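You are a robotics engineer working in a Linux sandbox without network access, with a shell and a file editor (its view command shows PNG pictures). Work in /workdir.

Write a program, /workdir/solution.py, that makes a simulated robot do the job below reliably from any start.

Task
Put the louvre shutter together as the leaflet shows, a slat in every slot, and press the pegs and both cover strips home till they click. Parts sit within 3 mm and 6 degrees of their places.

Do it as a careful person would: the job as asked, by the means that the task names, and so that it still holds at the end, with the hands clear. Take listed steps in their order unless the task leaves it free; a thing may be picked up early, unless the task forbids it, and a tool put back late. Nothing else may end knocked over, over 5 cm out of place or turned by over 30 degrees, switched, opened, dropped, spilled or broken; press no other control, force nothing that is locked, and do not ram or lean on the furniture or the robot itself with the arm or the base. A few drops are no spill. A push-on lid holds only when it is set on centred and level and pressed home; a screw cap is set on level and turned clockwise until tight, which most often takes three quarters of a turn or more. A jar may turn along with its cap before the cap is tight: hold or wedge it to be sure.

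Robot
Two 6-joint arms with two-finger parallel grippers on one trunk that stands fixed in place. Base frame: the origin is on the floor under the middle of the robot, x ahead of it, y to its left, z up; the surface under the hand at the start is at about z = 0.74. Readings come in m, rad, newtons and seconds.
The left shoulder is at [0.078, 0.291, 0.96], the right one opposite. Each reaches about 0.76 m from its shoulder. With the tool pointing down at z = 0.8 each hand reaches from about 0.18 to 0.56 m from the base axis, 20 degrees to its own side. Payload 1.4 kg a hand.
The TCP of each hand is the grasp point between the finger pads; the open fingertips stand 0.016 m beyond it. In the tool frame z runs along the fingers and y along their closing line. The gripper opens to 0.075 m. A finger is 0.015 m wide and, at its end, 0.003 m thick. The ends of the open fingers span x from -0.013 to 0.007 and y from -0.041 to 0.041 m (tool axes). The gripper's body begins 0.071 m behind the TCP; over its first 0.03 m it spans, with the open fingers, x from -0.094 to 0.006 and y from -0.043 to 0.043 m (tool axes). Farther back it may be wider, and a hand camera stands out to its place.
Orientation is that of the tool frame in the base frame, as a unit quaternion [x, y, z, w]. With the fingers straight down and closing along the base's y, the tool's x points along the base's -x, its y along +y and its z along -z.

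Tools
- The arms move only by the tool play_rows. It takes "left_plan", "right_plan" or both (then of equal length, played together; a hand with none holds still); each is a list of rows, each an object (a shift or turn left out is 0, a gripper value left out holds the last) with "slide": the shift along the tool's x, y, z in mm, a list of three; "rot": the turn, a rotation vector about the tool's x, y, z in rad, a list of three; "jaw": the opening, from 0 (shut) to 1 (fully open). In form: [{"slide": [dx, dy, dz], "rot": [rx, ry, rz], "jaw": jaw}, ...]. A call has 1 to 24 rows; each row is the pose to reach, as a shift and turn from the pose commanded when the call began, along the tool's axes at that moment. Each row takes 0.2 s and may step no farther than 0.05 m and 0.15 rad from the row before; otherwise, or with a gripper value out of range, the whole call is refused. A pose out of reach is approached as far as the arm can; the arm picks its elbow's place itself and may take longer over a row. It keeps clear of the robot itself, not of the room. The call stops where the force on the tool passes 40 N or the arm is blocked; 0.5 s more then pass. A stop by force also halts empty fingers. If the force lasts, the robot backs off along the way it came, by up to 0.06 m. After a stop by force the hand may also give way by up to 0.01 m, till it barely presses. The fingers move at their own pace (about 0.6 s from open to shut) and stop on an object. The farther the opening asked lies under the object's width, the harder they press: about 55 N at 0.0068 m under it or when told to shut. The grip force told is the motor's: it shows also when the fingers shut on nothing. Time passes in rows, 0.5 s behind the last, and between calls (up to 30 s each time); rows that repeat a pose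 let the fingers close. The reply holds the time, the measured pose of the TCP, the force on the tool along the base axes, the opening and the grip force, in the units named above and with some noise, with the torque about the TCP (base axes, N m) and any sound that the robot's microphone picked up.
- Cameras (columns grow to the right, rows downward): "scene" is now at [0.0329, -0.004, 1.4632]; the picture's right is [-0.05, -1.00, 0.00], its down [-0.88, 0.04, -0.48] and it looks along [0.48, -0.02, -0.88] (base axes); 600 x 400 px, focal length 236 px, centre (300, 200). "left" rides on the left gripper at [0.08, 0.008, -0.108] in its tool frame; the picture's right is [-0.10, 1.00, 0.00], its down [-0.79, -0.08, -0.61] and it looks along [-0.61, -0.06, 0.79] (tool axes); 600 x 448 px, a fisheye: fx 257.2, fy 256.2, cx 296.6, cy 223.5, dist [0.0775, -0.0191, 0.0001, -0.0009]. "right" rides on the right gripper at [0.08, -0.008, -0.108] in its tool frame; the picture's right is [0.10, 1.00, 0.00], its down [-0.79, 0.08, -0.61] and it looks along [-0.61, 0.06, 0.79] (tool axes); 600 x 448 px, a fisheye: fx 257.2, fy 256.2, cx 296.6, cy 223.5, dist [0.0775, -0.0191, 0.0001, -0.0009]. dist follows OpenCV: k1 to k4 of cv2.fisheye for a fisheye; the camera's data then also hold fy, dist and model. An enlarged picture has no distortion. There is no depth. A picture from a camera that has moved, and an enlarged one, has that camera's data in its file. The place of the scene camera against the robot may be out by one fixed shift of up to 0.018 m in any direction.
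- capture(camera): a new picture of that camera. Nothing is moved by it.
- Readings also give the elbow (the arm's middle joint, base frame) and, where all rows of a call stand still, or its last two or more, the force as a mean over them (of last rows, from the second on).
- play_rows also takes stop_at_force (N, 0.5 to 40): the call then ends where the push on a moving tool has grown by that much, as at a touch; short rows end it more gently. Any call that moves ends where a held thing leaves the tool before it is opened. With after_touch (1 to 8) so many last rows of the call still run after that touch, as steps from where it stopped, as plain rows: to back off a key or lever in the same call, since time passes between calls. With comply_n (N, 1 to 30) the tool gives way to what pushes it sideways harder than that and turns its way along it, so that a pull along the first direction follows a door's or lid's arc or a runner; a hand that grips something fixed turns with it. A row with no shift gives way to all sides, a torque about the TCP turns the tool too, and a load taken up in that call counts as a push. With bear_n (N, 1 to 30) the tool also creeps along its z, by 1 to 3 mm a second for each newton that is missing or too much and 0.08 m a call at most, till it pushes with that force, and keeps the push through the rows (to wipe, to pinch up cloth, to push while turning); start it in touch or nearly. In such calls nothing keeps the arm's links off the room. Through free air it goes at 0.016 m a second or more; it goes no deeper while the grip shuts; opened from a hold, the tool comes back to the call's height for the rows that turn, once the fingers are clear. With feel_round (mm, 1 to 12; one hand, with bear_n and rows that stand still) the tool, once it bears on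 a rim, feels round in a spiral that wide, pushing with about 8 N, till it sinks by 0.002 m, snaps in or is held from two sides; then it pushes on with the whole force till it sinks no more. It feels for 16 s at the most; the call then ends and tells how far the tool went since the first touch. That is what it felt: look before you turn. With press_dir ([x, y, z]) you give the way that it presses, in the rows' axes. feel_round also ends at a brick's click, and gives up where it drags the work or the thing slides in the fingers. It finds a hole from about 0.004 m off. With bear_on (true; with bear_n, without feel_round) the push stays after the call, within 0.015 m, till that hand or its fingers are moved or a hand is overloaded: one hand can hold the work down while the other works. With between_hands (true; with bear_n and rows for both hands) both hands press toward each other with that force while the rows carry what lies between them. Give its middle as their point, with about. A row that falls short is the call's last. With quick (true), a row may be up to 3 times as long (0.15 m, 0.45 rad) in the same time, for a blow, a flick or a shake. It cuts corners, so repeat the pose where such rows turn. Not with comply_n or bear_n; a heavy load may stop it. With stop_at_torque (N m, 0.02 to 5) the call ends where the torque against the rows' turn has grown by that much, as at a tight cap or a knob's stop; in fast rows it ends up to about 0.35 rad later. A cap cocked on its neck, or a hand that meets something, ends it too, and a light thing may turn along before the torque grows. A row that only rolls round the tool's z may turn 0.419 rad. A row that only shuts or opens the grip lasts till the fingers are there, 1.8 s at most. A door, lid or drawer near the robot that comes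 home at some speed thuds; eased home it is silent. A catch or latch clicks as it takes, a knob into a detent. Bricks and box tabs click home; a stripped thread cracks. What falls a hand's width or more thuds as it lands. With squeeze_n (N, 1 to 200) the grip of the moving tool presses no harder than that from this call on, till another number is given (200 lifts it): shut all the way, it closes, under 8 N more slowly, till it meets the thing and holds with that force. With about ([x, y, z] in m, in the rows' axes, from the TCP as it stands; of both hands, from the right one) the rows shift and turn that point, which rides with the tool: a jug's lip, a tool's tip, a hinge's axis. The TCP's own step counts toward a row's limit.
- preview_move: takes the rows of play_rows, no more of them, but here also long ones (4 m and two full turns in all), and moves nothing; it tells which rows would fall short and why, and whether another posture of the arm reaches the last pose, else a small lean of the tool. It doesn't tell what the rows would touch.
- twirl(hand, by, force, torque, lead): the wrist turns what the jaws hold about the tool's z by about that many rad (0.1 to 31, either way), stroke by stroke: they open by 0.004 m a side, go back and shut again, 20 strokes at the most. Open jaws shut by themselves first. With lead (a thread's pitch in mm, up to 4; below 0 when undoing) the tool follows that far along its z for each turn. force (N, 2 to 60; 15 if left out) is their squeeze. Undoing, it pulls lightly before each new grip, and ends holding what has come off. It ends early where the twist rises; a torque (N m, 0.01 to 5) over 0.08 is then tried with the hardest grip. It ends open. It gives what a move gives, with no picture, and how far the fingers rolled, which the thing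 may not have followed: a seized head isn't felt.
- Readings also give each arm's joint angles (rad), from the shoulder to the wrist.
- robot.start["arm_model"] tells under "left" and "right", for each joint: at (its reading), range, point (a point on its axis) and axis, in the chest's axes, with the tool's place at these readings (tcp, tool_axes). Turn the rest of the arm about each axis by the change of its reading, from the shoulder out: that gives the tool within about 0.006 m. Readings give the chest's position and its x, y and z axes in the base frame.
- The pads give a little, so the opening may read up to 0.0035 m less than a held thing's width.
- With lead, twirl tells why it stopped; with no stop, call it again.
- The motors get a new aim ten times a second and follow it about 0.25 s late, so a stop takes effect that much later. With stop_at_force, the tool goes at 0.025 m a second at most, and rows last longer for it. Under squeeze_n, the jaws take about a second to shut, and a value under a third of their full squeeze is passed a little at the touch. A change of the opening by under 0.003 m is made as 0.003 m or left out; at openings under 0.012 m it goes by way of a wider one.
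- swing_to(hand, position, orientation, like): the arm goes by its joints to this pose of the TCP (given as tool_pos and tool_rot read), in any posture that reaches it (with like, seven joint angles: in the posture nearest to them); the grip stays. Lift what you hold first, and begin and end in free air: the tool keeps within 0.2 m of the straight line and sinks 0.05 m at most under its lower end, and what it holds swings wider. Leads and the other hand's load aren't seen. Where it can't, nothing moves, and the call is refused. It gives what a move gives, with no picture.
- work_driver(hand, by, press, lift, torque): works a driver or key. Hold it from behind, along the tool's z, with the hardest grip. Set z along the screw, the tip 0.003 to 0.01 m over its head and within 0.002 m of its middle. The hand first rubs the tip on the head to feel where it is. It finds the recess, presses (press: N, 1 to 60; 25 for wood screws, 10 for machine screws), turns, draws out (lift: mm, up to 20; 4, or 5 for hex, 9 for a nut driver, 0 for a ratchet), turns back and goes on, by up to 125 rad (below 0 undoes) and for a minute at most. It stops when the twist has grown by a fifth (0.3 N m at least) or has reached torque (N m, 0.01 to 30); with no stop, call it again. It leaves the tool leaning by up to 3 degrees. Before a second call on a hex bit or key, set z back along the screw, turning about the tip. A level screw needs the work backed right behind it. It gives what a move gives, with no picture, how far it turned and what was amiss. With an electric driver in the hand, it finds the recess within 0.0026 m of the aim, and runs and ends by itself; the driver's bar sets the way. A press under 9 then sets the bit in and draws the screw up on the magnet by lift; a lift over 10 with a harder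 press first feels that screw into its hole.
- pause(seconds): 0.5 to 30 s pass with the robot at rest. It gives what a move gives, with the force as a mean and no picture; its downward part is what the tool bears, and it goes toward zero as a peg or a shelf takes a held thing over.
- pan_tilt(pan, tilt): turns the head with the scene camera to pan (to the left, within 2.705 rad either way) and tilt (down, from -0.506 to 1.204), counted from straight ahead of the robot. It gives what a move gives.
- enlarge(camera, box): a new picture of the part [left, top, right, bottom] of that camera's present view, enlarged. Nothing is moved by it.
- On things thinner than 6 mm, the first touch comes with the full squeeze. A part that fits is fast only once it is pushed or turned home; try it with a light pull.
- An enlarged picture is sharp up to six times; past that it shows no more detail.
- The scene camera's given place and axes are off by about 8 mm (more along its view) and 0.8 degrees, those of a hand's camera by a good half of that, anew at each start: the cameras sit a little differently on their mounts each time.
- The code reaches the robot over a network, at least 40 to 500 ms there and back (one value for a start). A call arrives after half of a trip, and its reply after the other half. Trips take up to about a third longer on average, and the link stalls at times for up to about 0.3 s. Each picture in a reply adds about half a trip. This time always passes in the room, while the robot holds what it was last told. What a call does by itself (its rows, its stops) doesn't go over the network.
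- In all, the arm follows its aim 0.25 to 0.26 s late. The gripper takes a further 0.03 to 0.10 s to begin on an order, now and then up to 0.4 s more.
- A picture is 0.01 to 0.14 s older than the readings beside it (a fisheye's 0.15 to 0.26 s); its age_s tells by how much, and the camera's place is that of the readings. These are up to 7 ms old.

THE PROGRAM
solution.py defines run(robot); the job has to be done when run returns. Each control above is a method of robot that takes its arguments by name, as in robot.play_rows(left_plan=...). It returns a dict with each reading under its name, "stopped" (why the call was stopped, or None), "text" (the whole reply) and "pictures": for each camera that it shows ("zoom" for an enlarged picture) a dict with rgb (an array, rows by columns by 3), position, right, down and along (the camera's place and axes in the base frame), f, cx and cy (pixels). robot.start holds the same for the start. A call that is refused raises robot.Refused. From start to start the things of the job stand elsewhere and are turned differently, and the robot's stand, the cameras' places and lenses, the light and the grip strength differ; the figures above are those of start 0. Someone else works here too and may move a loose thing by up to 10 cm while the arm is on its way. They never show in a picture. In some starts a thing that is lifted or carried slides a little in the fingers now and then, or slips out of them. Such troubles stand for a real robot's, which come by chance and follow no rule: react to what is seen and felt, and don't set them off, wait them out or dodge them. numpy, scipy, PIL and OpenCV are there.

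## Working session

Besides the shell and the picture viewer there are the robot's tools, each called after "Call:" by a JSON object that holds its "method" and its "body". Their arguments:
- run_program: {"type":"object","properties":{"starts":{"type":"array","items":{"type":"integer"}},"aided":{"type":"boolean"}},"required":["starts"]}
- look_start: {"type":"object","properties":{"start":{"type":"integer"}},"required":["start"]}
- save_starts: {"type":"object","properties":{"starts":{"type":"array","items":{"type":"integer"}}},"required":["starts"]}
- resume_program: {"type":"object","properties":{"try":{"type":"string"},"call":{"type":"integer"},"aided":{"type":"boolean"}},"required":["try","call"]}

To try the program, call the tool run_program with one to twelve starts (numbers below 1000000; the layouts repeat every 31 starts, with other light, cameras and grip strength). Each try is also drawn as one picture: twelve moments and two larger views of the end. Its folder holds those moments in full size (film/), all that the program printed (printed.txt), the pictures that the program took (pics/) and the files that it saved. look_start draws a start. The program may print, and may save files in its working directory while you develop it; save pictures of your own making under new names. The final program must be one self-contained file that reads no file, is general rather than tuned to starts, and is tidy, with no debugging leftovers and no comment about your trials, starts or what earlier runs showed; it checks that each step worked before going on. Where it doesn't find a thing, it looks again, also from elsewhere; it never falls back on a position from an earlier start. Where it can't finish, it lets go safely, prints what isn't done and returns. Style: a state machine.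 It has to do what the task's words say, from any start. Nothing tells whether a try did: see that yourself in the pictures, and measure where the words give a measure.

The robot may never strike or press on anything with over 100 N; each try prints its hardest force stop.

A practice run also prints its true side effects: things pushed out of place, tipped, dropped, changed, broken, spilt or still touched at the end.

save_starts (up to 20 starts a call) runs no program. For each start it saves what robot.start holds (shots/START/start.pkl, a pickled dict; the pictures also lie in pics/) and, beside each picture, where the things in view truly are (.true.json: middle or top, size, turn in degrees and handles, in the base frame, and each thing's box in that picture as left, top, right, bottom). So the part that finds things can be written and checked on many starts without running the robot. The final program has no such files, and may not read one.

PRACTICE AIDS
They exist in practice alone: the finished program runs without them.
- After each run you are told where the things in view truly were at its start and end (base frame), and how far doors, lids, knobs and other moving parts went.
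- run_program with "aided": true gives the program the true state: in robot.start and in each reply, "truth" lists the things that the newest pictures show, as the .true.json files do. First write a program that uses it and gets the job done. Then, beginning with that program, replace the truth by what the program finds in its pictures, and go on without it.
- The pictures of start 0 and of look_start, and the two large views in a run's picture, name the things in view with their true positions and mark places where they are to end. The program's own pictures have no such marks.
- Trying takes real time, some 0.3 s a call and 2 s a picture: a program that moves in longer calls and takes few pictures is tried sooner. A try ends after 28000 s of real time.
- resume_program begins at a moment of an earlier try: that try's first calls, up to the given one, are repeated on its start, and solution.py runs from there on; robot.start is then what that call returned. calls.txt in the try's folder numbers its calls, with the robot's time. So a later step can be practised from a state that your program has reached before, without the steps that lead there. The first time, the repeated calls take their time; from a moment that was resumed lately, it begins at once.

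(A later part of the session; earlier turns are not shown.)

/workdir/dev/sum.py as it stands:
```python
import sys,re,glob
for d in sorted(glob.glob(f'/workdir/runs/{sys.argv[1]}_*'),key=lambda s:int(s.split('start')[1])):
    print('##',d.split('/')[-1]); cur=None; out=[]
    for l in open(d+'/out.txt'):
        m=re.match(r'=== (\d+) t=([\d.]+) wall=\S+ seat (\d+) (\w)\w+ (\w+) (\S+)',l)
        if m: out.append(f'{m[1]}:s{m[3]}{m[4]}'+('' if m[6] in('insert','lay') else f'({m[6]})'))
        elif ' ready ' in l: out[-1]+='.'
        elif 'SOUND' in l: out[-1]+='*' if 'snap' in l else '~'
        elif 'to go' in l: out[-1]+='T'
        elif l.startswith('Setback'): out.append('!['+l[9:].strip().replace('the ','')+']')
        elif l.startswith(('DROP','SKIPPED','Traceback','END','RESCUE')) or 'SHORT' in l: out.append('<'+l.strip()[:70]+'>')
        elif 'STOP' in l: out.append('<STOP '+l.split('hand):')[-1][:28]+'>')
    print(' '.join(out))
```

Call:
{"method": "run_program", "body": {"starts": [10,11,12,13,14,15,16,17,18,19,1,6], "aided": true}}

```text
start 10: the program ran to its end; ended at 1297 s after 779 calls; force stops 0; side effects: none; picture: runs/034_start10/film.png
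truly, at the start (base frame, m): slotted stile middle [0.519, 0.062, 0.756], turned 18.0 degrees; slotted stile middle [0.523, -0.372, 0.756], turned 12.0 degrees; tenoned rail middle [0.443, -0.088, 0.756], turned -81.0 degrees; tenoned rail middle [0.644, -0.118, 0.756], turned -151.0 degrees; louvre slat middle [0.442, 0.279, 0.768], turned -2.0 degrees; louvre slat middle [0.475, 0.278, 0.768], turned -2.0 degrees; louvre slat middle [0.508, 0.278, 0.768], turned -2.0 degrees; louvre slat middle [0.541, 0.277, 0.768], turned -2.0 degrees; louvre slat middle [0.574, 0.276, 0.768], turned -2.0 degrees; louvre slat middle [0.607, 0.275, 0.768], turned -2.0 degrees; louvre slat middle [0.64, 0.274, 0.768], turned -2.0 degrees; louvre slat middle [0.673, 0.273, 0.768], turned -2.0 degrees; louvre slat middle [0.706, 0.272, 0.768], turned -2.0 degrees; walnut peg middle [0.445, -0.188, 0.765], turned 78.0 degrees; walnut peg middle [0.438, -0.22, 0.765], turned 78.0 degrees; walnut peg middle [0.432, -0.251, 0.765], turned 78.0 degrees
truly, at the end (base frame, m): slotted stile middle [0.367, 0.025, 0.756], turned 91.0 degrees; slotted stile middle [0.524, 0.028, 0.756], turned 91.0 degrees; tenoned rail middle [0.443, 0.163, 0.756], turned 91.0 degrees; tenoned rail middle [0.447, -0.11, 0.756], turned -89.0 degrees; louvre slat middle [0.444, 0.126, 0.757], turned -89.0 degrees; louvre slat middle [0.444, 0.101, 0.757], turned -89.0 degrees; louvre slat middle [0.444, 0.076, 0.757], turned -89.0 degrees; louvre slat middle [0.445, 0.051, 0.757], turned -89.0 degrees; louvre slat middle [0.446, 0.026, 0.757], turned -89.0 degrees; louvre slat middle [0.446, 0.001, 0.757], turned -89.0 degrees; louvre slat middle [0.446, -0.024, 0.757], turned -89.0 degrees; louvre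 slat middle [0.446, -0.049, 0.757], turned -89.0 degrees; louvre slat middle [0.447, -0.074, 0.757], turned -89.0 degrees; walnut peg middle [0.517, 0.165, 0.764], turned 131.0 degrees; walnut peg middle [0.522, -0.109, 0.764], turned 91.0 degrees; walnut peg middle [0.373, -0.112, 0.764], turned -88.0 degrees

start 11: the program ran to its end; ended at 1399 s after 680 calls; force stops 1, the hardest at 41 N; side effects: none; picture: runs/034_start11/film.png
truly, at the start (base frame, m): slotted stile middle [0.598, -0.072, 0.756], turned -84.0 degrees; slotted stile middle [0.493, -0.388, 0.756], turned -1.0 degrees; tenoned rail middle [0.458, -0.053, 0.756], turned -137.0 degrees; tenoned rail middle [0.514, -0.45, 0.756], turned 85.0 degrees; louvre slat middle [0.347, 0.194, 0.768], turned 6.0 degrees; louvre slat middle [0.38, 0.197, 0.768], turned 6.0 degrees; louvre slat middle [0.413, 0.2, 0.768], turned 6.0 degrees; louvre slat middle [0.445, 0.203, 0.768], turned 6.0 degrees; louvre slat middle [0.478, 0.206, 0.768], turned 6.0 degrees; louvre slat middle [0.511, 0.21, 0.768], turned 6.0 degrees; louvre slat middle [0.544, 0.213, 0.768], turned 6.0 degrees; louvre slat middle [0.577, 0.216, 0.768], turned 6.0 degrees; louvre slat middle [0.61, 0.219, 0.768], turned 6.0 degrees; walnut peg middle [0.307, -0.189, 0.765], turned 92.0 degrees; walnut peg middle [0.309, -0.221, 0.765], turned 92.0 degrees; walnut peg middle [0.31, -0.253, 0.765], turned 92.0 degrees
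truly, at the end (base frame, m): slotted stile middle [0.343, -0.093, 0.756], turned 101.0 degrees; slotted stile middle [0.497, -0.063, 0.756], turned 101.0 degrees; tenoned rail middle [0.394, 0.056, 0.756], turned -79.0 degrees; tenoned rail middle [0.447, -0.212, 0.756], turned 101.0 degrees; louvre slat middle [0.402, 0.02, 0.757], turned 101.0 degrees; louvre slat middle [0.405, -0.005, 0.757], turned 101.0 degrees; louvre slat middle [0.411, -0.029, 0.757], turned 101.0 degrees; louvre slat middle [0.415, -0.054, 0.757], turned 101.0 degrees; louvre slat middle [0.42, -0.078, 0.757], turned 101.0 degrees; louvre slat middle [0.425, -0.103, 0.757], turned -79.0 degrees; louvre slat middle [0.431, -0.127, 0.757], turned -79.0 degrees; louvre slat middle [0.434, -0.152, 0.757], turned -79.0 degrees; louvre slat middle [0.44, -0.176, 0.757], turned -79.0 degrees; walnut peg middle [0.467, 0.07, 0.764], turned 123.0 degrees; walnut peg middle [0.52, -0.199, 0.764], turned 82.0 degrees; walnut peg middle [0.374, -0.226, 0.773], turned 86.0 degrees

start 12: the program ran to its end; ended at 1380 s after 755 calls; force stops 0; side effects: none; picture: runs/034_start12/film.png
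truly, at the start (base frame, m): slotted stile middle [0.696, -0.009, 0.756], turned -89.0 degrees; slotted stile middle [0.663, -0.354, 0.756], turned -5.0 degrees; tenoned rail middle [0.48, -0.051, 0.756], turned 130.0 degrees; tenoned rail middle [0.569, -0.2, 0.756], turned 123.0 degrees; louvre slat middle [0.359, 0.207, 0.768], turned 4.0 degrees; louvre slat middle [0.392, 0.209, 0.768], turned 4.0 degrees; louvre slat middle [0.425, 0.211, 0.768], turned 4.0 degrees; louvre slat middle [0.458, 0.214, 0.768], turned 4.0 degrees; louvre slat middle [0.491, 0.216, 0.768], turned 4.0 degrees; louvre slat middle [0.524, 0.218, 0.768], turned 4.0 degrees; louvre slat middle [0.557, 0.221, 0.768], turned 4.0 degrees; louvre slat middle [0.59, 0.223, 0.768], turned 4.0 degrees; louvre slat middle [0.623, 0.225, 0.768], turned 4.0 degrees; walnut peg middle [0.391, -0.184, 0.765], turned 98.0 degrees; walnut peg middle [0.395, -0.216, 0.765], turned 98.0 degrees; walnut peg middle [0.4, -0.247, 0.765], turned 98.0 degrees
truly, at the end (base frame, m): slotted stile middle [0.421, -0.085, 0.756], turned 112.0 degrees; slotted stile middle [0.567, -0.025, 0.756], turned 113.0 degrees; tenoned rail middle [0.441, 0.072, 0.756], turned 112.0 degrees; tenoned rail middle [0.545, -0.182, 0.756], turned 112.0 degrees; louvre slat middle [0.457, 0.038, 0.757], turned 112.0 degrees; louvre slat middle [0.465, 0.014, 0.757], turned 112.0 degrees; louvre slat middle [0.475, -0.009, 0.757], turned 112.0 degrees; louvre slat middle [0.484, -0.032, 0.757], turned 112.0 degrees; louvre slat middle [0.494, -0.055, 0.757], turned 112.0 degrees; louvre slat middle [0.504, -0.078, 0.757], turned -68.0 degrees; louvre slat middle [0.512, -0.102, 0.757], turned -68.0 degrees; louvre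 slat middle [0.521, -0.125, 0.757], turned -68.0 degrees; louvre slat middle [0.532, -0.148, 0.757], turned -68.0 degrees; walnut peg middle [0.51, 0.1, 0.764], turned 153.0 degrees; walnut peg middle [0.394, -0.216, 0.765], turned 97.0 degrees; walnut peg middle [0.476, -0.21, 0.764], turned -68.0 degrees

start 13: the program ran to its end; ended at 1206 s after 700 calls; force stops 0; side effects: none; picture: runs/034_start13/film.png
truly, at the start (base frame, m): slotted stile middle [0.554, -0.085, 0.756], turned -92.0 degrees; slotted stile middle [0.55, -0.471, 0.756], turned 166.0 degrees; tenoned rail middle [0.646, -0.086, 0.756], turned -180.0 degrees; tenoned rail middle [0.424, -0.079, 0.756], turned 172.0 degrees; louvre slat middle [0.382, 0.178, 0.768], turned -6.0 degrees; louvre slat middle [0.415, 0.175, 0.768], turned -6.0 degrees; louvre slat middle [0.448, 0.171, 0.768], turned -6.0 degrees; louvre slat middle [0.481, 0.168, 0.768], turned -6.0 degrees; louvre slat middle [0.513, 0.165, 0.768], turned -6.0 degrees; louvre slat middle [0.546, 0.162, 0.768], turned -6.0 degrees; louvre slat middle [0.579, 0.158, 0.768], turned -6.0 degrees; louvre slat middle [0.612, 0.155, 0.768], turned -6.0 degrees; louvre slat middle [0.645, 0.152, 0.768], turned -6.0 degrees; walnut peg middle [0.327, -0.193, 0.765], turned 106.0 degrees; walnut peg middle [0.336, -0.223, 0.765], turned 106.0 degrees; walnut peg middle [0.345, -0.254, 0.765], turned 106.0 degrees
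truly, at the end (base frame, m): slotted stile middle [0.373, -0.153, 0.756], turned 112.0 degrees; slotted stile middle [0.519, -0.096, 0.756], turned 112.0 degrees; tenoned rail middle [0.395, 0.002, 0.756], turned -68.0 degrees; tenoned rail middle [0.498, -0.252, 0.756], turned 112.0 degrees; louvre slat middle [0.375, 0.096, 0.743], turned -113.0 degrees; louvre slat middle [0.418, -0.055, 0.757], turned 111.0 degrees; louvre slat middle [0.428, -0.079, 0.757], turned 111.0 degrees; louvre slat middle [0.437, -0.102, 0.757], turned 111.0 degrees; louvre slat middle [0.447, -0.125, 0.757], turned -69.0 degrees; louvre slat middle [0.456, -0.148, 0.757], turned -69.0 degrees; louvre slat middle [0.464, -0.172, 0.757], turned -69.0 degrees; louvre slat middle [0.475, -0.194, 0.757], turned 111.0 degrees; louvre slat middle [0.484, -0.217, 0.757], turned 111.0 degrees; walnut peg middle [0.326, -0.025, 0.764], turned 132.0 degrees; walnut peg middle [0.464, 0.03, 0.764], turned 154.0 degrees; walnut peg middle [0.428, -0.279, 0.764], turned 110.0 degrees

start 14: the program ran to its end; ended at 1217 s after 643 calls; force stops 0; side effects: none; picture: runs/034_start14/film.png
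truly, at the start (base frame, m): slotted stile middle [0.631, -0.093, 0.756], turned -95.0 degrees; slotted stile middle [0.686, -0.451, 0.756], turned 154.0 degrees; tenoned rail middle [0.4, -0.056, 0.756], turned -180.0 degrees; tenoned rail middle [0.509, -0.025, 0.756], turned 163.0 degrees; louvre slat middle [0.386, 0.17, 0.768], turned -3.0 degrees; louvre slat middle [0.419, 0.169, 0.768], turned -3.0 degrees; louvre slat middle [0.452, 0.167, 0.768], turned -3.0 degrees; louvre slat middle [0.485, 0.165, 0.768], turned -3.0 degrees; louvre slat middle [0.517, 0.163, 0.768], turned -3.0 degrees; louvre slat middle [0.55, 0.162, 0.768], turned -3.0 degrees; louvre slat middle [0.583, 0.16, 0.768], turned -3.0 degrees; louvre slat middle [0.616, 0.158, 0.768], turned -3.0 degrees; louvre slat middle [0.649, 0.156, 0.768], turned -3.0 degrees; walnut peg middle [0.408, -0.2, 0.765], turned 69.0 degrees; walnut peg middle [0.396, -0.23, 0.765], turned 69.0 degrees; walnut peg middle [0.385, -0.26, 0.765], turned 69.0 degrees
truly, at the end (base frame, m): slotted stile middle [0.444, -0.157, 0.756], turned 121.0 degrees; slotted stile middle [0.579, -0.075, 0.756], turned 122.0 degrees; tenoned rail middle [0.582, -0.233, 0.756], turned 121.0 degrees; tenoned rail middle [0.44, 0.001, 0.756], turned -59.0 degrees; louvre slat middle [0.46, -0.031, 0.757], turned 121.0 degrees; louvre slat middle [0.473, -0.052, 0.757], turned 121.0 degrees; louvre slat middle [0.487, -0.073, 0.757], turned 121.0 degrees; louvre slat middle [0.498, -0.095, 0.757], turned 121.0 degrees; louvre slat middle [0.512, -0.116, 0.757], turned -59.0 degrees; louvre slat middle [0.525, -0.138, 0.757], turned 121.0 degrees; louvre slat middle [0.537, -0.159, 0.757], turned 121.0 degrees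; louvre slat middle [0.552, -0.18, 0.757], turned 121.0 degrees; louvre slat middle [0.563, -0.202, 0.757], turned 121.0 degrees; walnut peg middle [0.407, -0.2, 0.765], turned 70.0 degrees; walnut peg middle [0.519, -0.272, 0.764], turned 40.0 degrees; walnut peg middle [0.504, 0.039, 0.764], turned 61.0 degrees

start 15: the program ran to its end; ended at 1167 s after 707 calls; force stops 0; side effects: none; picture: runs/034_start15/film.png
truly, at the start (base frame, m): slotted stile middle [0.627, -0.072, 0.756], turned -85.0 degrees; slotted stile middle [0.558, -0.405, 0.756], turned -8.0 degrees; tenoned rail middle [0.468, -0.058, 0.756], turned -95.0 degrees; tenoned rail middle [0.514, -0.209, 0.756], turned -147.0 degrees; louvre slat middle [0.426, 0.191, 0.768], turned 9.0 degrees; louvre slat middle [0.458, 0.197, 0.768], turned 9.0 degrees; louvre slat middle [0.491, 0.202, 0.768], turned 9.0 degrees; louvre slat middle [0.523, 0.207, 0.768], turned 9.0 degrees; louvre slat middle [0.556, 0.212, 0.768], turned 9.0 degrees; louvre slat middle [0.588, 0.218, 0.768], turned 9.0 degrees; louvre slat middle [0.621, 0.223, 0.768], turned 9.0 degrees; louvre slat middle [0.653, 0.228, 0.768], turned 9.0 degrees; louvre slat middle [0.686, 0.234, 0.768], turned 9.0 degrees; walnut peg middle [0.379, -0.197, 0.765], turned 99.0 degrees; walnut peg middle [0.384, -0.228, 0.765], turned 99.0 degrees; walnut peg middle [0.389, -0.26, 0.765], turned 99.0 degrees
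truly, at the end (base frame, m): slotted stile middle [0.42, -0.129, 0.756], turned 112.0 degrees; slotted stile middle [0.567, -0.069, 0.756], turned 112.0 degrees; tenoned rail middle [0.441, 0.028, 0.756], turned -68.0 degrees; tenoned rail middle [0.543, -0.226, 0.756], turned -68.0 degrees; louvre slat middle [0.456, -0.007, 0.757], turned 112.0 degrees; louvre slat middle [0.465, -0.03, 0.757], turned 112.0 degrees; louvre slat middle [0.474, -0.053, 0.757], turned 112.0 degrees; louvre slat middle [0.483, -0.077, 0.757], turned 112.0 degrees; louvre slat middle [0.493, -0.099, 0.757], turned 112.0 degrees; louvre slat middle [0.503, -0.122, 0.757], turned -68.0 degrees; louvre slat middle [0.512, -0.146, 0.757], turned 112.0 degrees; louvre slat middle [0.52, -0.169, 0.757], turned 112.0 degrees; louvre slat middle [0.531, -0.192, 0.757], turned 112.0 degrees; walnut peg middle [0.378, -0.197, 0.765], turned 99.0 degrees; walnut peg middle [0.372, 0.0, 0.764], turned 132.0 degrees; walnut peg middle [0.475, -0.254, 0.764], turned 93.0 degrees

start 16: the program ran to its end; ended at 1220 s after 682 calls; force stops 0; side effects: none; picture: runs/034_start16/film.png
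truly, at the start (base frame, m): slotted stile middle [0.646, -0.199, 0.756], turned -88.0 degrees; slotted stile middle [0.514, -0.484, 0.756], turned 0.0 degrees; tenoned rail middle [0.411, -0.194, 0.756], turned 11.0 degrees; tenoned rail middle [0.496, -0.08, 0.756], turned 6.0 degrees; louvre slat middle [0.413, 0.152, 0.768], turned -3.0 degrees; louvre slat middle [0.446, 0.151, 0.768], turned -3.0 degrees; louvre slat middle [0.479, 0.149, 0.768], turned -3.0 degrees; louvre slat middle [0.512, 0.148, 0.768], turned -3.0 degrees; louvre slat middle [0.545, 0.147, 0.768], turned -3.0 degrees; louvre slat middle [0.578, 0.145, 0.768], turned -3.0 degrees; louvre slat middle [0.611, 0.144, 0.768], turned -3.0 degrees; louvre slat middle [0.644, 0.142, 0.768], turned -3.0 degrees; louvre slat middle [0.677, 0.141, 0.768], turned -3.0 degrees; walnut peg middle [0.419, -0.342, 0.765], turned 123.0 degrees; walnut peg middle [0.437, -0.368, 0.765], turned 123.0 degrees; walnut peg middle [0.454, -0.395, 0.765], turned 123.0 degrees
truly, at the end (base frame, m): slotted stile middle [0.367, -0.121, 0.756], turned 90.0 degrees; slotted stile middle [0.524, -0.125, 0.756], turned 90.0 degrees; tenoned rail middle [0.444, -0.26, 0.756], turned -92.0 degrees; tenoned rail middle [0.446, 0.014, 0.756], turned 88.0 degrees; louvre slat middle [0.446, -0.023, 0.757], turned 88.0 degrees; louvre slat middle [0.445, -0.048, 0.757], turned 88.0 degrees; louvre slat middle [0.445, -0.073, 0.757], turned 88.0 degrees; louvre slat middle [0.445, -0.098, 0.757], turned -92.0 degrees; louvre slat middle [0.444, -0.123, 0.757], turned -92.0 degrees; louvre slat middle [0.446, -0.148, 0.757], turned -92.0 degrees; louvre slat middle [0.444, -0.173, 0.757], turned -92.0 degrees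; louvre slat middle [0.444, -0.198, 0.757], turned -92.0 degrees; louvre slat middle [0.444, -0.223, 0.757], turned 88.0 degrees; walnut peg middle [0.372, 0.016, 0.764], turned -8.0 degrees; walnut peg middle [0.521, 0.012, 0.764], turned -169.0 degrees; walnut peg middle [0.37, -0.258, 0.764], turned 132.0 degrees

start 17: the program ran to its end; ended at 1171 s after 613 calls; force stops 0; side effects: none; picture: runs/034_start17/film.png
truly, at the start (base frame, m): slotted stile middle [0.396, 0.029, 0.756], turned -180.0 degrees; slotted stile middle [0.491, -0.429, 0.756], turned -12.0 degrees; tenoned rail middle [0.443, -0.083, 0.756], turned 79.0 degrees; tenoned rail middle [0.387, -0.257, 0.756], turned 144.0 degrees; louvre slat middle [0.26, 0.185, 0.768], turned -7.0 degrees; louvre slat middle [0.293, 0.181, 0.768], turned -7.0 degrees; louvre slat middle [0.326, 0.177, 0.768], turned -7.0 degrees; louvre slat middle [0.359, 0.173, 0.768], turned -7.0 degrees; louvre slat middle [0.392, 0.17, 0.768], turned -7.0 degrees; louvre slat middle [0.424, 0.166, 0.768], turned -7.0 degrees; louvre slat middle [0.457, 0.162, 0.768], turned -7.0 degrees; louvre slat middle [0.49, 0.158, 0.768], turned -7.0 degrees; louvre slat middle [0.523, 0.154, 0.768], turned -7.0 degrees; walnut peg middle [0.252, -0.249, 0.765], turned 93.0 degrees; walnut peg middle [0.254, -0.281, 0.765], turned 93.0 degrees; walnut peg middle [0.256, -0.313, 0.765], turned 93.0 degrees
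truly, at the end (base frame, m): slotted stile middle [0.241, -0.054, 0.756], turned 78.0 degrees; slotted stile middle [0.394, -0.086, 0.756], turned 78.0 degrees; tenoned rail middle [0.346, 0.064, 0.756], turned 78.0 degrees; tenoned rail middle [0.289, -0.204, 0.756], turned 78.0 degrees; louvre slat middle [0.338, 0.027, 0.757], turned 78.0 degrees; louvre slat middle [0.333, 0.003, 0.757], turned 78.0 degrees; louvre slat middle [0.327, -0.021, 0.757], turned 78.0 degrees; louvre slat middle [0.323, -0.046, 0.757], turned 78.0 degrees; louvre slat middle [0.318, -0.071, 0.757], turned 78.0 degrees; louvre slat middle [0.312, -0.095, 0.757], turned 78.0 degrees; louvre slat middle [0.306, -0.119, 0.757], turned 78.0 degrees; louvre slat middle [0.301, -0.144, 0.757], turned 78.0 degrees; louvre slat middle [0.296, -0.168, 0.757], turned -102.0 degrees; walnut peg middle [0.419, 0.049, 0.764], turned 17.0 degrees; walnut peg middle [0.362, -0.219, 0.764], turned 178.0 degrees; walnut peg middle [0.216, -0.189, 0.764], turned 99.0 degrees

start 18: the program ran to its end; ended at 386 s after 169 calls; force stops 0; side effects: none; picture: runs/034_start18/film.png
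truly, at the start (base frame, m): slotted stile middle [0.529, -0.046, 0.756], turned -20.0 degrees; slotted stile middle [0.501, -0.352, 0.756], turned 0.0 degrees; tenoned rail middle [0.446, 0.083, 0.756], turned 88.0 degrees; tenoned rail middle [0.695, -0.236, 0.756], turned -99.0 degrees; louvre slat middle [0.409, 0.192, 0.768], turned 14.0 degrees; louvre slat middle [0.441, 0.2, 0.768], turned 14.0 degrees; louvre slat middle [0.473, 0.208, 0.768], turned 14.0 degrees; louvre slat middle [0.505, 0.216, 0.768], turned 14.0 degrees; louvre slat middle [0.537, 0.224, 0.768], turned 14.0 degrees; louvre slat middle [0.569, 0.233, 0.768], turned 14.0 degrees; louvre slat middle [0.601, 0.241, 0.768], turned 14.0 degrees; louvre slat middle [0.633, 0.249, 0.768], turned 14.0 degrees; louvre slat middle [0.665, 0.257, 0.768], turned 14.0 degrees; walnut peg middle [0.447, -0.161, 0.765], turned 95.0 degrees; walnut peg middle [0.449, -0.193, 0.765], turned 95.0 degrees; walnut peg middle [0.452, -0.225, 0.765], turned 95.0 degrees
truly, at the end (base frame, m): slotted stile middle [0.473, -0.105, 0.756], turned 121.0 degrees; slotted stile middle [0.501, -0.352, 0.756], turned 0.0 degrees; tenoned rail middle [0.469, 0.052, 0.756], turned 121.0 degrees; tenoned rail middle [0.61, -0.182, 0.756], turned -59.0 degrees; louvre slat middle [0.409, 0.192, 0.768], turned 14.0 degrees; louvre slat middle [0.441, 0.2, 0.768], turned 14.0 degrees; louvre slat middle [0.473, 0.208, 0.768], turned 14.0 degrees; louvre slat middle [0.505, 0.216, 0.768], turned 14.0 degrees; louvre slat middle [0.537, 0.224, 0.768], turned 14.0 degrees; louvre slat middle [0.569, 0.233, 0.768], turned 14.0 degrees; louvre slat middle [0.601, 0.241, 0.768], turned 14.0 degrees; louvre slat middle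 [0.633, 0.249, 0.768], turned 14.0 degrees; louvre slat middle [0.665, 0.257, 0.768], turned 14.0 degrees; walnut peg middle [0.447, -0.161, 0.765], turned 95.0 degrees; walnut peg middle [0.449, -0.193, 0.765], turned 95.0 degrees; walnut peg middle [0.452, -0.225, 0.765], turned 95.0 degrees

start 19: the program ran to its end; ended at 1047 s after 612 calls; force stops 0; side effects: none; picture: runs/034_start19/film.png
truly, at the start (base frame, m): slotted stile middle [0.344, -0.036, 0.756], turned -61.0 degrees; slotted stile middle [0.502, -0.377, 0.756], turned 12.0 degrees; tenoned rail middle [0.538, 0.024, 0.756], turned 38.0 degrees; tenoned rail middle [0.452, -0.257, 0.756], turned -64.0 degrees; louvre slat middle [0.317, 0.2, 0.768], turned 4.0 degrees; louvre slat middle [0.35, 0.202, 0.768], turned 4.0 degrees; louvre slat middle [0.383, 0.205, 0.768], turned 4.0 degrees; louvre slat middle [0.416, 0.207, 0.768], turned 4.0 degrees; louvre slat middle [0.448, 0.21, 0.768], turned 4.0 degrees; louvre slat middle [0.481, 0.212, 0.768], turned 4.0 degrees; louvre slat middle [0.514, 0.215, 0.768], turned 4.0 degrees; louvre slat middle [0.547, 0.217, 0.768], turned 4.0 degrees; louvre slat middle [0.58, 0.22, 0.768], turned 4.0 degrees; walnut peg middle [0.267, -0.264, 0.765], turned 108.0 degrees; walnut peg middle [0.277, -0.294, 0.765], turned 108.0 degrees; walnut peg middle [0.287, -0.325, 0.765], turned 108.0 degrees
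truly, at the end (base frame, m): slotted stile middle [0.294, -0.092, 0.756], turned 100.0 degrees; slotted stile middle [0.448, -0.065, 0.756], turned 100.0 degrees; tenoned rail middle [0.348, 0.057, 0.756], turned 100.0 degrees; tenoned rail middle [0.394, -0.214, 0.756], turned -80.0 degrees; louvre slat middle [0.355, 0.02, 0.757], turned 100.0 degrees; louvre slat middle [0.358, -0.005, 0.757], turned 100.0 degrees; louvre slat middle [0.362, -0.03, 0.757], turned 100.0 degrees; louvre slat middle [0.368, -0.054, 0.757], turned 100.0 degrees; louvre slat middle [0.372, -0.079, 0.757], turned 100.0 degrees; louvre slat middle [0.376, -0.103, 0.757], turned 100.0 degrees; louvre slat middle [0.379, -0.128, 0.757], turned -80.0 degrees; louvre slat middle [0.383, -0.153, 0.757], turned -80.0 degrees; louvre slat middle [0.388, -0.177, 0.757], turned -80.0 degrees; walnut peg middle [0.467, -0.201, 0.764], turned 24.0 degrees; walnut peg middle [0.321, -0.227, 0.764], turned 41.0 degrees; walnut peg middle [0.422, 0.07, 0.764], turned 79.0 degrees

start 1: the program ran to its end; ended at 1283 s after 624 calls; force stops 0; side effects: none; picture: runs/034_start1/film.png
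truly, at the start (base frame, m): slotted stile middle [0.651, -0.063, 0.756], turned 90.0 degrees; slotted stile middle [0.505, -0.446, 0.756], turned -3.0 degrees; tenoned rail middle [0.416, -0.052, 0.756], turned -130.0 degrees; tenoned rail middle [0.569, -0.309, 0.756], turned -61.0 degrees; louvre slat middle [0.318, 0.196, 0.768], turned -3.0 degrees; louvre slat middle [0.351, 0.194, 0.768], turned -3.0 degrees; louvre slat middle [0.384, 0.193, 0.768], turned -3.0 degrees; louvre slat middle [0.417, 0.191, 0.768], turned -3.0 degrees; louvre slat middle [0.45, 0.189, 0.768], turned -3.0 degrees; louvre slat middle [0.483, 0.188, 0.768], turned -3.0 degrees; louvre slat middle [0.516, 0.186, 0.768], turned -3.0 degrees; louvre slat middle [0.549, 0.184, 0.768], turned -3.0 degrees; louvre slat middle [0.581, 0.183, 0.768], turned -3.0 degrees; walnut peg middle [0.439, -0.293, 0.765], turned 56.0 degrees; walnut peg middle [0.421, -0.32, 0.765], turned 56.0 degrees; walnut peg middle [0.403, -0.347, 0.765], turned 56.0 degrees
truly, at the end (base frame, m): slotted stile middle [0.315, -0.088, 0.756], turned 91.0 degrees; slotted stile middle [0.472, -0.087, 0.756], turned 91.0 degrees; tenoned rail middle [0.392, 0.05, 0.756], turned -90.0 degrees; tenoned rail middle [0.395, -0.224, 0.756], turned -90.0 degrees; louvre slat middle [0.393, 0.012, 0.757], turned 90.0 degrees; louvre slat middle [0.392, -0.013, 0.757], turned 90.0 degrees; louvre slat middle [0.392, -0.038, 0.757], turned 90.0 degrees; louvre slat middle [0.393, -0.063, 0.757], turned 90.0 degrees; louvre slat middle [0.393, -0.088, 0.757], turned 90.0 degrees; louvre slat middle [0.394, -0.113, 0.757], turned 90.0 degrees; louvre slat middle [0.394, -0.138, 0.757], turned -90.0 degrees; louvre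 slat middle [0.394, -0.163, 0.757], turned -90.0 degrees; louvre slat middle [0.394, -0.188, 0.757], turned -90.0 degrees; walnut peg middle [0.47, -0.224, 0.764], turned 71.0 degrees; walnut peg middle [0.321, -0.225, 0.764], turned -131.0 degrees; walnut peg middle [0.466, 0.05, 0.764], turned 65.0 degrees

start 6: the program ran to its end; ended at 1370 s after 779 calls; force stops 0; side effects: none; picture: runs/034_start6/film.png
truly, at the start (base frame, m): slotted stile middle [0.527, -0.131, 0.756], turned -86.0 degrees; slotted stile middle [0.467, -0.409, 0.756], turned -11.0 degrees; tenoned rail middle [0.426, -0.183, 0.756], turned -19.0 degrees; tenoned rail middle [0.435, -0.322, 0.756], turned -89.0 degrees; louvre slat middle [0.255, 0.192, 0.768], turned 2.0 degrees; louvre slat middle [0.288, 0.194, 0.768], turned 2.0 degrees; louvre slat middle [0.321, 0.195, 0.768], turned 2.0 degrees; louvre slat middle [0.354, 0.196, 0.768], turned 2.0 degrees; louvre slat middle [0.387, 0.198, 0.768], turned 2.0 degrees; louvre slat middle [0.42, 0.199, 0.768], turned 2.0 degrees; louvre slat middle [0.453, 0.201, 0.768], turned 2.0 degrees; louvre slat middle [0.486, 0.202, 0.768], turned 2.0 degrees; louvre slat middle [0.519, 0.203, 0.768], turned 2.0 degrees; walnut peg middle [0.248, -0.192, 0.765], turned 96.0 degrees; walnut peg middle [0.251, -0.224, 0.765], turned 96.0 degrees; walnut peg middle [0.255, -0.256, 0.765], turned 96.0 degrees
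truly, at the end (base frame, m): slotted stile middle [0.314, -0.132, 0.756], turned 107.0 degrees; slotted stile middle [0.463, -0.085, 0.756], turned 107.0 degrees; tenoned rail middle [0.429, -0.239, 0.756], turned -73.0 degrees; tenoned rail middle [0.347, 0.023, 0.756], turned -73.0 degrees; louvre slat middle [0.359, -0.013, 0.757], turned 108.0 degrees; louvre slat middle [0.367, -0.037, 0.757], turned 108.0 degrees; louvre slat middle [0.373, -0.061, 0.757], turned 108.0 degrees; louvre slat middle [0.381, -0.084, 0.757], turned 108.0 degrees; louvre slat middle [0.389, -0.108, 0.757], turned 108.0 degrees; louvre slat middle [0.395, -0.132, 0.757], turned 108.0 degrees; louvre slat middle [0.403, -0.156, 0.757], turned 108.0 degrees; louvre slat middle [0.41, -0.18, 0.757], turned 108.0 degrees; louvre slat middle [0.418, -0.204, 0.757], turned -72.0 degrees; walnut peg middle [0.276, 0.0, 0.764], turned 10.0 degrees; walnut peg middle [0.418, 0.045, 0.764], turned -171.0 degrees; walnut peg middle [0.358, -0.261, 0.764], turned 8.0 degrees
```

```bash
cd /workdir && python3 dev/sum.py 034; for s in 10 11 12 13 14 15 16 17 18 19 1 6; do echo "--- $s"; grep -h "Setback\|DROP\|RESCUE\|SKIPPED\|STOP\|SHORT\|Traceback\|Error\|END" runs/034_start$s/out.txt | cut -c1-200; done
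```

```text
## 034_start1
18:s0r ![stile is not where it was] 27:s0r(rake) 36:s0l 53:s1l. 87:s2r. 124:s3r <[139] SHORT ["rm can: row 16 (row 16: the arm would meet the robot's b>... 167:s4r......* 217:s5r...* 244:s6r...* 271:s7r...* 300:s8l.....T 347:s9l... 374:s10l..... 409:s11l.. 430:s12l. 452:s13l. 471:s14l.. 492:s15l. 511:s16l... ![slat is not seen in its seat] <RESCUE back in place False> <SKIPPED slat> 553:s17l..*T 583:s18l...*T <END [1, 1, 1, 1, 1, 1, 1, 1, 1, 1, 1, 1, 1, 1, 1, 1, 1, 1, 1]>
## 034_start6
18:s0r 34:s1r.... 67:s2r. 104:s3r.. 145:s3l(mend) 172:s4r..* 198:s5r..* 225:s6r.* 246:s7r. <STOP  the arm was blocked (hand o>TT 299:s7l(mend)*T 333:s8l.....T 392:s9l.... 427:s10l. 447:s11l... 470:s12l................. ![slat does not enter its seat] 569:s12l... 585:s13l.. 606:s14l. 628:s15l...T 663:s16l.T 696:s17l.*T 724:s18l <STOP  the held thing left the too> ![left hand was stopped on its way] <DROP strip [401.9 406.8 787.4]> <RESCUE back in place True> 742:s18l..*T <END [1, 1, 1, 1, 1, 1, 1, 1, 1, 1, 1, 1, 1, 1, 1, 1, 1, 1, 1]>
## 034_start10
18:s0r(rake) 27:s0r(lay!) 42:s0r 57:s1l. 93:s2r. 129:s3r(lay!) 145:s3l... 194:s4r...* 223:s5l.* 247:s6r...* 277:s7r...* 303:s8l(draw) 316:s8l.. 338:s9l. 357:s10l... 384:s11l... 411:s12l(draw) 422:s12l. 446:s13l........ 492:s14l....T 537:s15l...T 574:s16l........... ![slat does not enter its seat] 659:s16l.....T 703:s17l.....*T 746:s18l.. ![stile is not where it was] ![stile is not where it was] <SKIPPED strip> <END [1, 1, 1, 1, 1, 1, 1, 1, 1, 1, 1, 1, 1, 1, 1, 1, 1, 1, 1]>
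## 034_start11
18:s0r 35:s1l.. 77:s2r.. 116:s3r ![stile is not where it was] 124:s3r ![stile is not where it was] 145:s3r. 187:s4r...* 217:s5l...* 250:s6r........T <STOP  the force on the tool passe>T 332:s6l(mend) <[344] SHORT ['arm can: row 5 (row 5: the arm would meet the other arm;> <[345] SHORT ['rm can: row 1 (row 1: the arm would meet the other arm; > ![left hand was stopped on its way] <[348] SHORT ['rm can: row 2 (row 2: the arm would meet the other arm; > ![left hand was stopped on its way] <SKIPPED peg> 355:s7r.* 380:s8l.. 407:s9l.. 430:s10l... 454:s11l... 477:s12l... 500:s13l.T 532:s14l.. 553:s15l.T 584:s16l..T 616:s17l.*T 643:s18l..*T <END [1, 1, 1, 1, 1, 1, 1, 1, 1, 1, 1, 1, 1, 1, 1, 1, 1, 1, 1]>
## 034_start12
18:s0r(lay!) 34:s0r(lay!) ![rail is not where it was] 40:s0l(rake) 49:s0r(lay!) 66:s0l(rake) 75:s0r 93:s1r... 124:s2r. 158:s3r(lay!) 174:s3l. 211:s4r...........T*T 328:s5l.* 351:s6r.* 375:s7r ![peg is not where it was] <RESCUE back in place True> 387:s7r ![peg is not where it was] <RESCUE back in place True> <SKIPPED peg> 399:s8l(draw) 410:s8l...T 448:s9l. 468:s10l.. 490:s11l...... 539:s12l... 562:s13l... 587:s14l. 606:s15l.. 627:s16l.T 657:s17l......*T 715:s18l.. ![stile is not where it was] ![stile is not where it was] <SKIPPED strip> <END [1, 1, 1, 1, 1, 1, 1, 1, 1, 1, 1, 1, 1, 1, 1, 1, 1, 1, 1]>
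## 034_start13
18:s0r(rake) 27:s0r(lay!) 43:s0r 59:s1l. 99:s2r. 134:s3r(lay!) 150:s3l...... 226:s4r..* 254:s5r.* 279:s6r..* 305:s7r..* 327:s8l(draw) 340:s8l... 365:s9l... 390:s10l(draw) 401:s10l... 425:s11l...T 466:s12l...T 499:s13l.T 532:s14l.T 566:s15l.T 597:s16l <STOP  the held thing left the too> ![left hand was stopped on its way] <DROP slat [393.6  71.9 829.6]> <RESCUE back in place False> <SKIPPED slat> 616:s17l.....*T 663:s18l...*T <END [1, 1, 1, 1, 1, 1, 1, 1, 1, 1, 1, 1, 1, 1, 1, 1, 1, 1, 1]>
## 034_start14
18:s0r(lay!) 34:s0r 51:s1l. 88:s2r.. 128:s3r(lay!) 144:s3l.. 184:s4r...* 213:s5r...* 241:s6r......* 281:s7r ![peg is not where it was] <RESCUE back in place True> 293:s7r ![peg is not where it was] <RESCUE back in place True> <SKIPPED peg> 305:s8l(draw) 316:s8l... 341:s9l... 366:s10l(draw) 377:s10l...T 416:s11l ![stile is not where it was] 431:s11l.. 445:s12l... 469:s13l..... 513:s14l... 536:s15l. 555:s16l. 575:s17l..*T 605:s18l. ![stile is not where it was] ![stile is not where it was] <SKIPPED strip> <END [1, 1, 1, 1, 1, 1, 1, 1, 1, 1, 1, 1, 1, 1, 1, 1, 1, 1, 1]>
## 034_start15
18:s0r(lay!) 33:s0l(lay!) 49:s0r 67:s1l. 105:s2r. 141:s2r(mend) 177:s3r(lay!) 194:s3l...... 266:s4r...* 292:s5r ![peg is not where it was] <RESCUE back in place True> 304:s5r ![peg is not where it was] <RESCUE back in place True> <SKIPPED peg> 316:s6r.* 341:s7r ![peg is not where it was] <RESCUE back in place True> 353:s7r ![peg is not where it was] <RESCUE back in place True> <SKIPPED peg> 365:s8l(draw) 376:s8l.. 399:s9l... 424:s10l...T 457:s11l(draw) 468:s11l..T 509:s12l. 528:s13l...T 564:s14l. 583:s15l. 602:s16l..T 634:s17l...*T 665:s18l... ![stile is not where it was] ![stile is not where it was] <SKIPPED strip> <END [1, 1, 1, 1, 1, 1, 1, 1, 1, 1, 1, 1, 1, 1, 1, 1, 1, 1, 1]>
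## 034_start16
18:s0r(lay!) 33:s0r 49:s1l. 85:s2r. 119:s3r. 157:s4r.* 179:s5r...* 206:s6r..* 232:s7r. <STOP  the arm was blocked (hand o>TT 283:s7r(mend)*T 319:s8l(draw) 331:s8l...T 370:s9l...T 412:s10l ![slat is not where it was] <RESCUE back in place True> 421:s10l... 446:s11l(draw) 457:s11l.....T 506:s12l... 529:s13l... 552:s14l... 576:s15l... 603:s16l.T 633:s17l...*T 664:s18l <STOP  the held thing left the too> ![left hand was stopped on its way] <DROP strip [544.3 340.  789.1]> <RESCUE back in place True> ![no hand can bring a strip to its place] <SKIPPED strip> <END [1, 1, 1, 1, 1, 1, 1, 1, 1, 1, 1, 1, 1, 1, 1, 1, 1, 1, 1]>
## 034_start17
18:s0l 33:s1l <STOP  the held thing left the too> ![left hand was stopped on its way] <DROP rail [407.1  18.1 809.3]> 45:s1l <[59] SHORT ["arm can: row 6 (row 6: the arm would meet the robot's bod>. 82:s2r <[97] SHORT ["rm can: row 5 (row 5: the arm would meet the robot's body>. 117:s3r. 205:s4r...* 231:s5r..* 256:s6r.* 277:s7r...* 304:s8l... 329:s9l...... 371:s10l.... 402:s11l.. 423:s12l... 446:s13l... 469:s14l. 488:s15l. 507:s16l...T 547:s17l..*T 577:s18l...*T <END [1, 1, 1, 1, 1, 1, 1, 1, 1, 1, 1, 1, 1, 1, 1, 1, 1, 1, 1]>
## 034_start18
18:s0r 35:s1l. 72:s2r ![rail is not where it was] 80:s2r(lay!) ![rail is not where it was] 90:s2r(lay!) 106:s2r. ![no hand can bring a stile to its place] ![no hand can bring a stile to its place] ![no hand can bring a stile to its place] ![no hand can bring a stile to its place] ![no hand can bring a stile to its place] ![no hand can bring a stile to its place] ![no hand can bring a stile to its place] ![no hand can bring a stile to its place] <END [1, 1, 1, 0, 0, 0, 0, 0, 0, 0, 0, 0, 0, 0, 0, 0, 0, 0, 0]>
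## 034_start19
18:s0r 34:s1l. 70:s2r. 105:s3r... 167:s4r...* 195:s5r..* 219:s6r.* 242:s7r...* 268:s8l.. 290:s9l.. 311:s10l.. 332:s11l. 351:s12l.......... ![slat does not enter its seat] 434:s12l. 448:s13l. 467:s14l.. 488:s15l. 507:s16l. ![slat is not seen in its seat] <RESCUE back in place False> <SKIPPED slat> 536:s17l..*T 575:s18l...*T <END [1, 1, 1, 1, 1, 1, 1, 1, 1, 1, 1, 1, 1, 1, 1, 1, 1, 1, 1]>
--- 10
Setback: the slat does not enter its seat
Setback: the stile is not where it was
Setback: the stile is not where it was
SKIPPED strip
END [1, 1, 1, 1, 1, 1, 1, 1, 1, 1, 1, 1, 1, 1, 1, 1, 1, 1, 1]
--- 11
Setback: the stile is not where it was
Setback: the stile is not where it was
[329] STOP stopped in row 2 (right hand): the force on the tool passed its limit at 41 N (the readings are from after the stop); the commanded pose is now the me
[344] SHORT ['arm can: row 5 (row 5: the arm would meet the other arm; short by 0.005 m and 0.017 rad)']
[345] SHORT ['rm can: row 1 (row 1: the arm would meet the other arm; short by 0.008 m and 0.017 rad)']
Setback: the left hand was stopped on its way
[348] SHORT ['rm can: row 2 (row 2: the arm would meet the other arm; short by 0.007 m and 0.0 rad)']
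Setback: the left hand was stopped on its way
SKIPPED peg
END [1, 1, 1, 1, 1, 1, 1, 1, 1, 1, 1, 1, 1, 1, 1, 1, 1, 1, 1]
--- 12
Setback: the rail is not where it was
Setback: the peg is not where it was
RESCUE back in place True
Setback: the peg is not where it was
RESCUE back in place True
SKIPPED peg
Setback: the stile is not where it was
Setback: the stile is not where it was
SKIPPED strip
END [1, 1, 1, 1, 1, 1, 1, 1, 1, 1, 1, 1, 1, 1, 1, 1, 1, 1, 1]
--- 13
[605] STOP stopped in row 13 (left hand): the held thing left the tool; the commanded pose is now the measured one
Setback: the left hand was stopped on its way
DROP slat [393.6  71.9 829.6]
RESCUE back in place False
SKIPPED slat
END [1, 1, 1, 1, 1, 1, 1, 1, 1, 1, 1, 1, 1, 1, 1, 1, 1, 1, 1]
--- 14
Setback: the peg is not where it was
RESCUE back in place True
Setback: the peg is not where it was
RESCUE back in place True
SKIPPED peg
Setback: the stile is not where it was
Setback: the stile is not where it was
Setback: the stile is not where it was
SKIPPED strip
END [1, 1, 1, 1, 1, 1, 1, 1, 1, 1, 1, 1, 1, 1, 1, 1, 1, 1, 1]
--- 15
Setback: the peg is not where it was
RESCUE back in place True
Setback: the peg is not where it was
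RESCUE back in place True
SKIPPED peg
Setback: the peg is not where it was
RESCUE back in place True
Setback: the peg is not where it was
RESCUE back in place True
SKIPPED peg
Setback: the stile is not where it was
Setback: the stile is not where it was
SKIPPED strip
END [1, 1, 1, 1, 1, 1, 1, 1, 1, 1, 1, 1, 1, 1, 1, 1, 1, 1, 1]
--- 16
[268] STOP stopped in row 3 (right hand): the arm was blocked (hand on something outside); the commanded pose is now the measured one
Setback: the slat is not where it was
RESCUE back in place True
[672] STOP stopped in row 6 (left hand): the held thing left the tool; the commanded pose is now the measured one
Setback: the left hand was stopped on its way
DROP strip [544.3 340.  789.1]
RESCUE back in place True
Setback: no hand can bring a strip to its place
SKIPPED strip
END [1, 1, 1, 1, 1, 1, 1, 1, 1, 1, 1, 1, 1, 1, 1, 1, 1, 1, 1]
--- 17
[41] STOP stopped in row 5 (left hand): the held thing left the tool; the commanded pose is now the measured one
Setback: the left hand was stopped on its way
DROP rail [407.1  18.1 809.3]
[59] SHORT ["arm can: row 6 (row 6: the arm would meet the robot's body; short by 0.007 m and 0.017 rad)"]
[97] SHORT ["rm can: row 5 (row 5: the arm would meet the robot's body; short by 0.009 m and 0.017 rad)"]
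END [1, 1, 1, 1, 1, 1, 1, 1, 1, 1, 1, 1, 1, 1, 1, 1, 1, 1, 1]
--- 18
Setback: the rail is not where it was
Setback: the rail is not where it was
Setback: no hand can bring a stile to its place
Setback: no hand can bring a stile to its place
Setback: no hand can bring a stile to its place
Setback: no hand can bring a stile to its place
Setback: no hand can bring a stile to its place
Setback: no hand can bring a stile to its place
Setback: no hand can bring a stile to its place
Setback: no hand can bring a stile to its place
END [1, 1, 1, 0, 0, 0, 0, 0, 0, 0, 0, 0, 0, 0, 0, 0, 0, 0, 0]
--- 19
Setback: the slat does not enter its seat
Setback: the slat is not seen in its seat
RESCUE back in place False
SKIPPED slat
END [1, 1, 1, 1, 1, 1, 1, 1, 1, 1, 1, 1, 1, 1, 1, 1, 1, 1, 1]
--- 1
Setback: the stile is not where it was
[139] SHORT ["rm can: row 16 (row 16: the arm would meet the robot's body; short by 0.005 m and 0.017 rad)"]
Setback: the slat is not seen in its seat
RESCUE back in place False
SKIPPED slat
END [1, 1, 1, 1, 1, 1, 1, 1, 1, 1, 1, 1, 1, 1, 1, 1, 1, 1, 1]
--- 6
[284] STOP stopped in row 4 (right hand): the arm was blocked (hand on something outside); the commanded pose is now the measured one
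Setback: the slat does not enter its seat
[732] STOP stopped in row 5 (left hand): the held thing left the tool; the commanded pose is now the measured one
Setback: the left hand was stopped on its way
DROP strip [401.9 406.8 787.4]
RESCUE back in place True
END [1, 1, 1, 1, 1, 1, 1, 1, 1, 1, 1, 1, 1, 1, 1, 1, 1, 1, 1]
```

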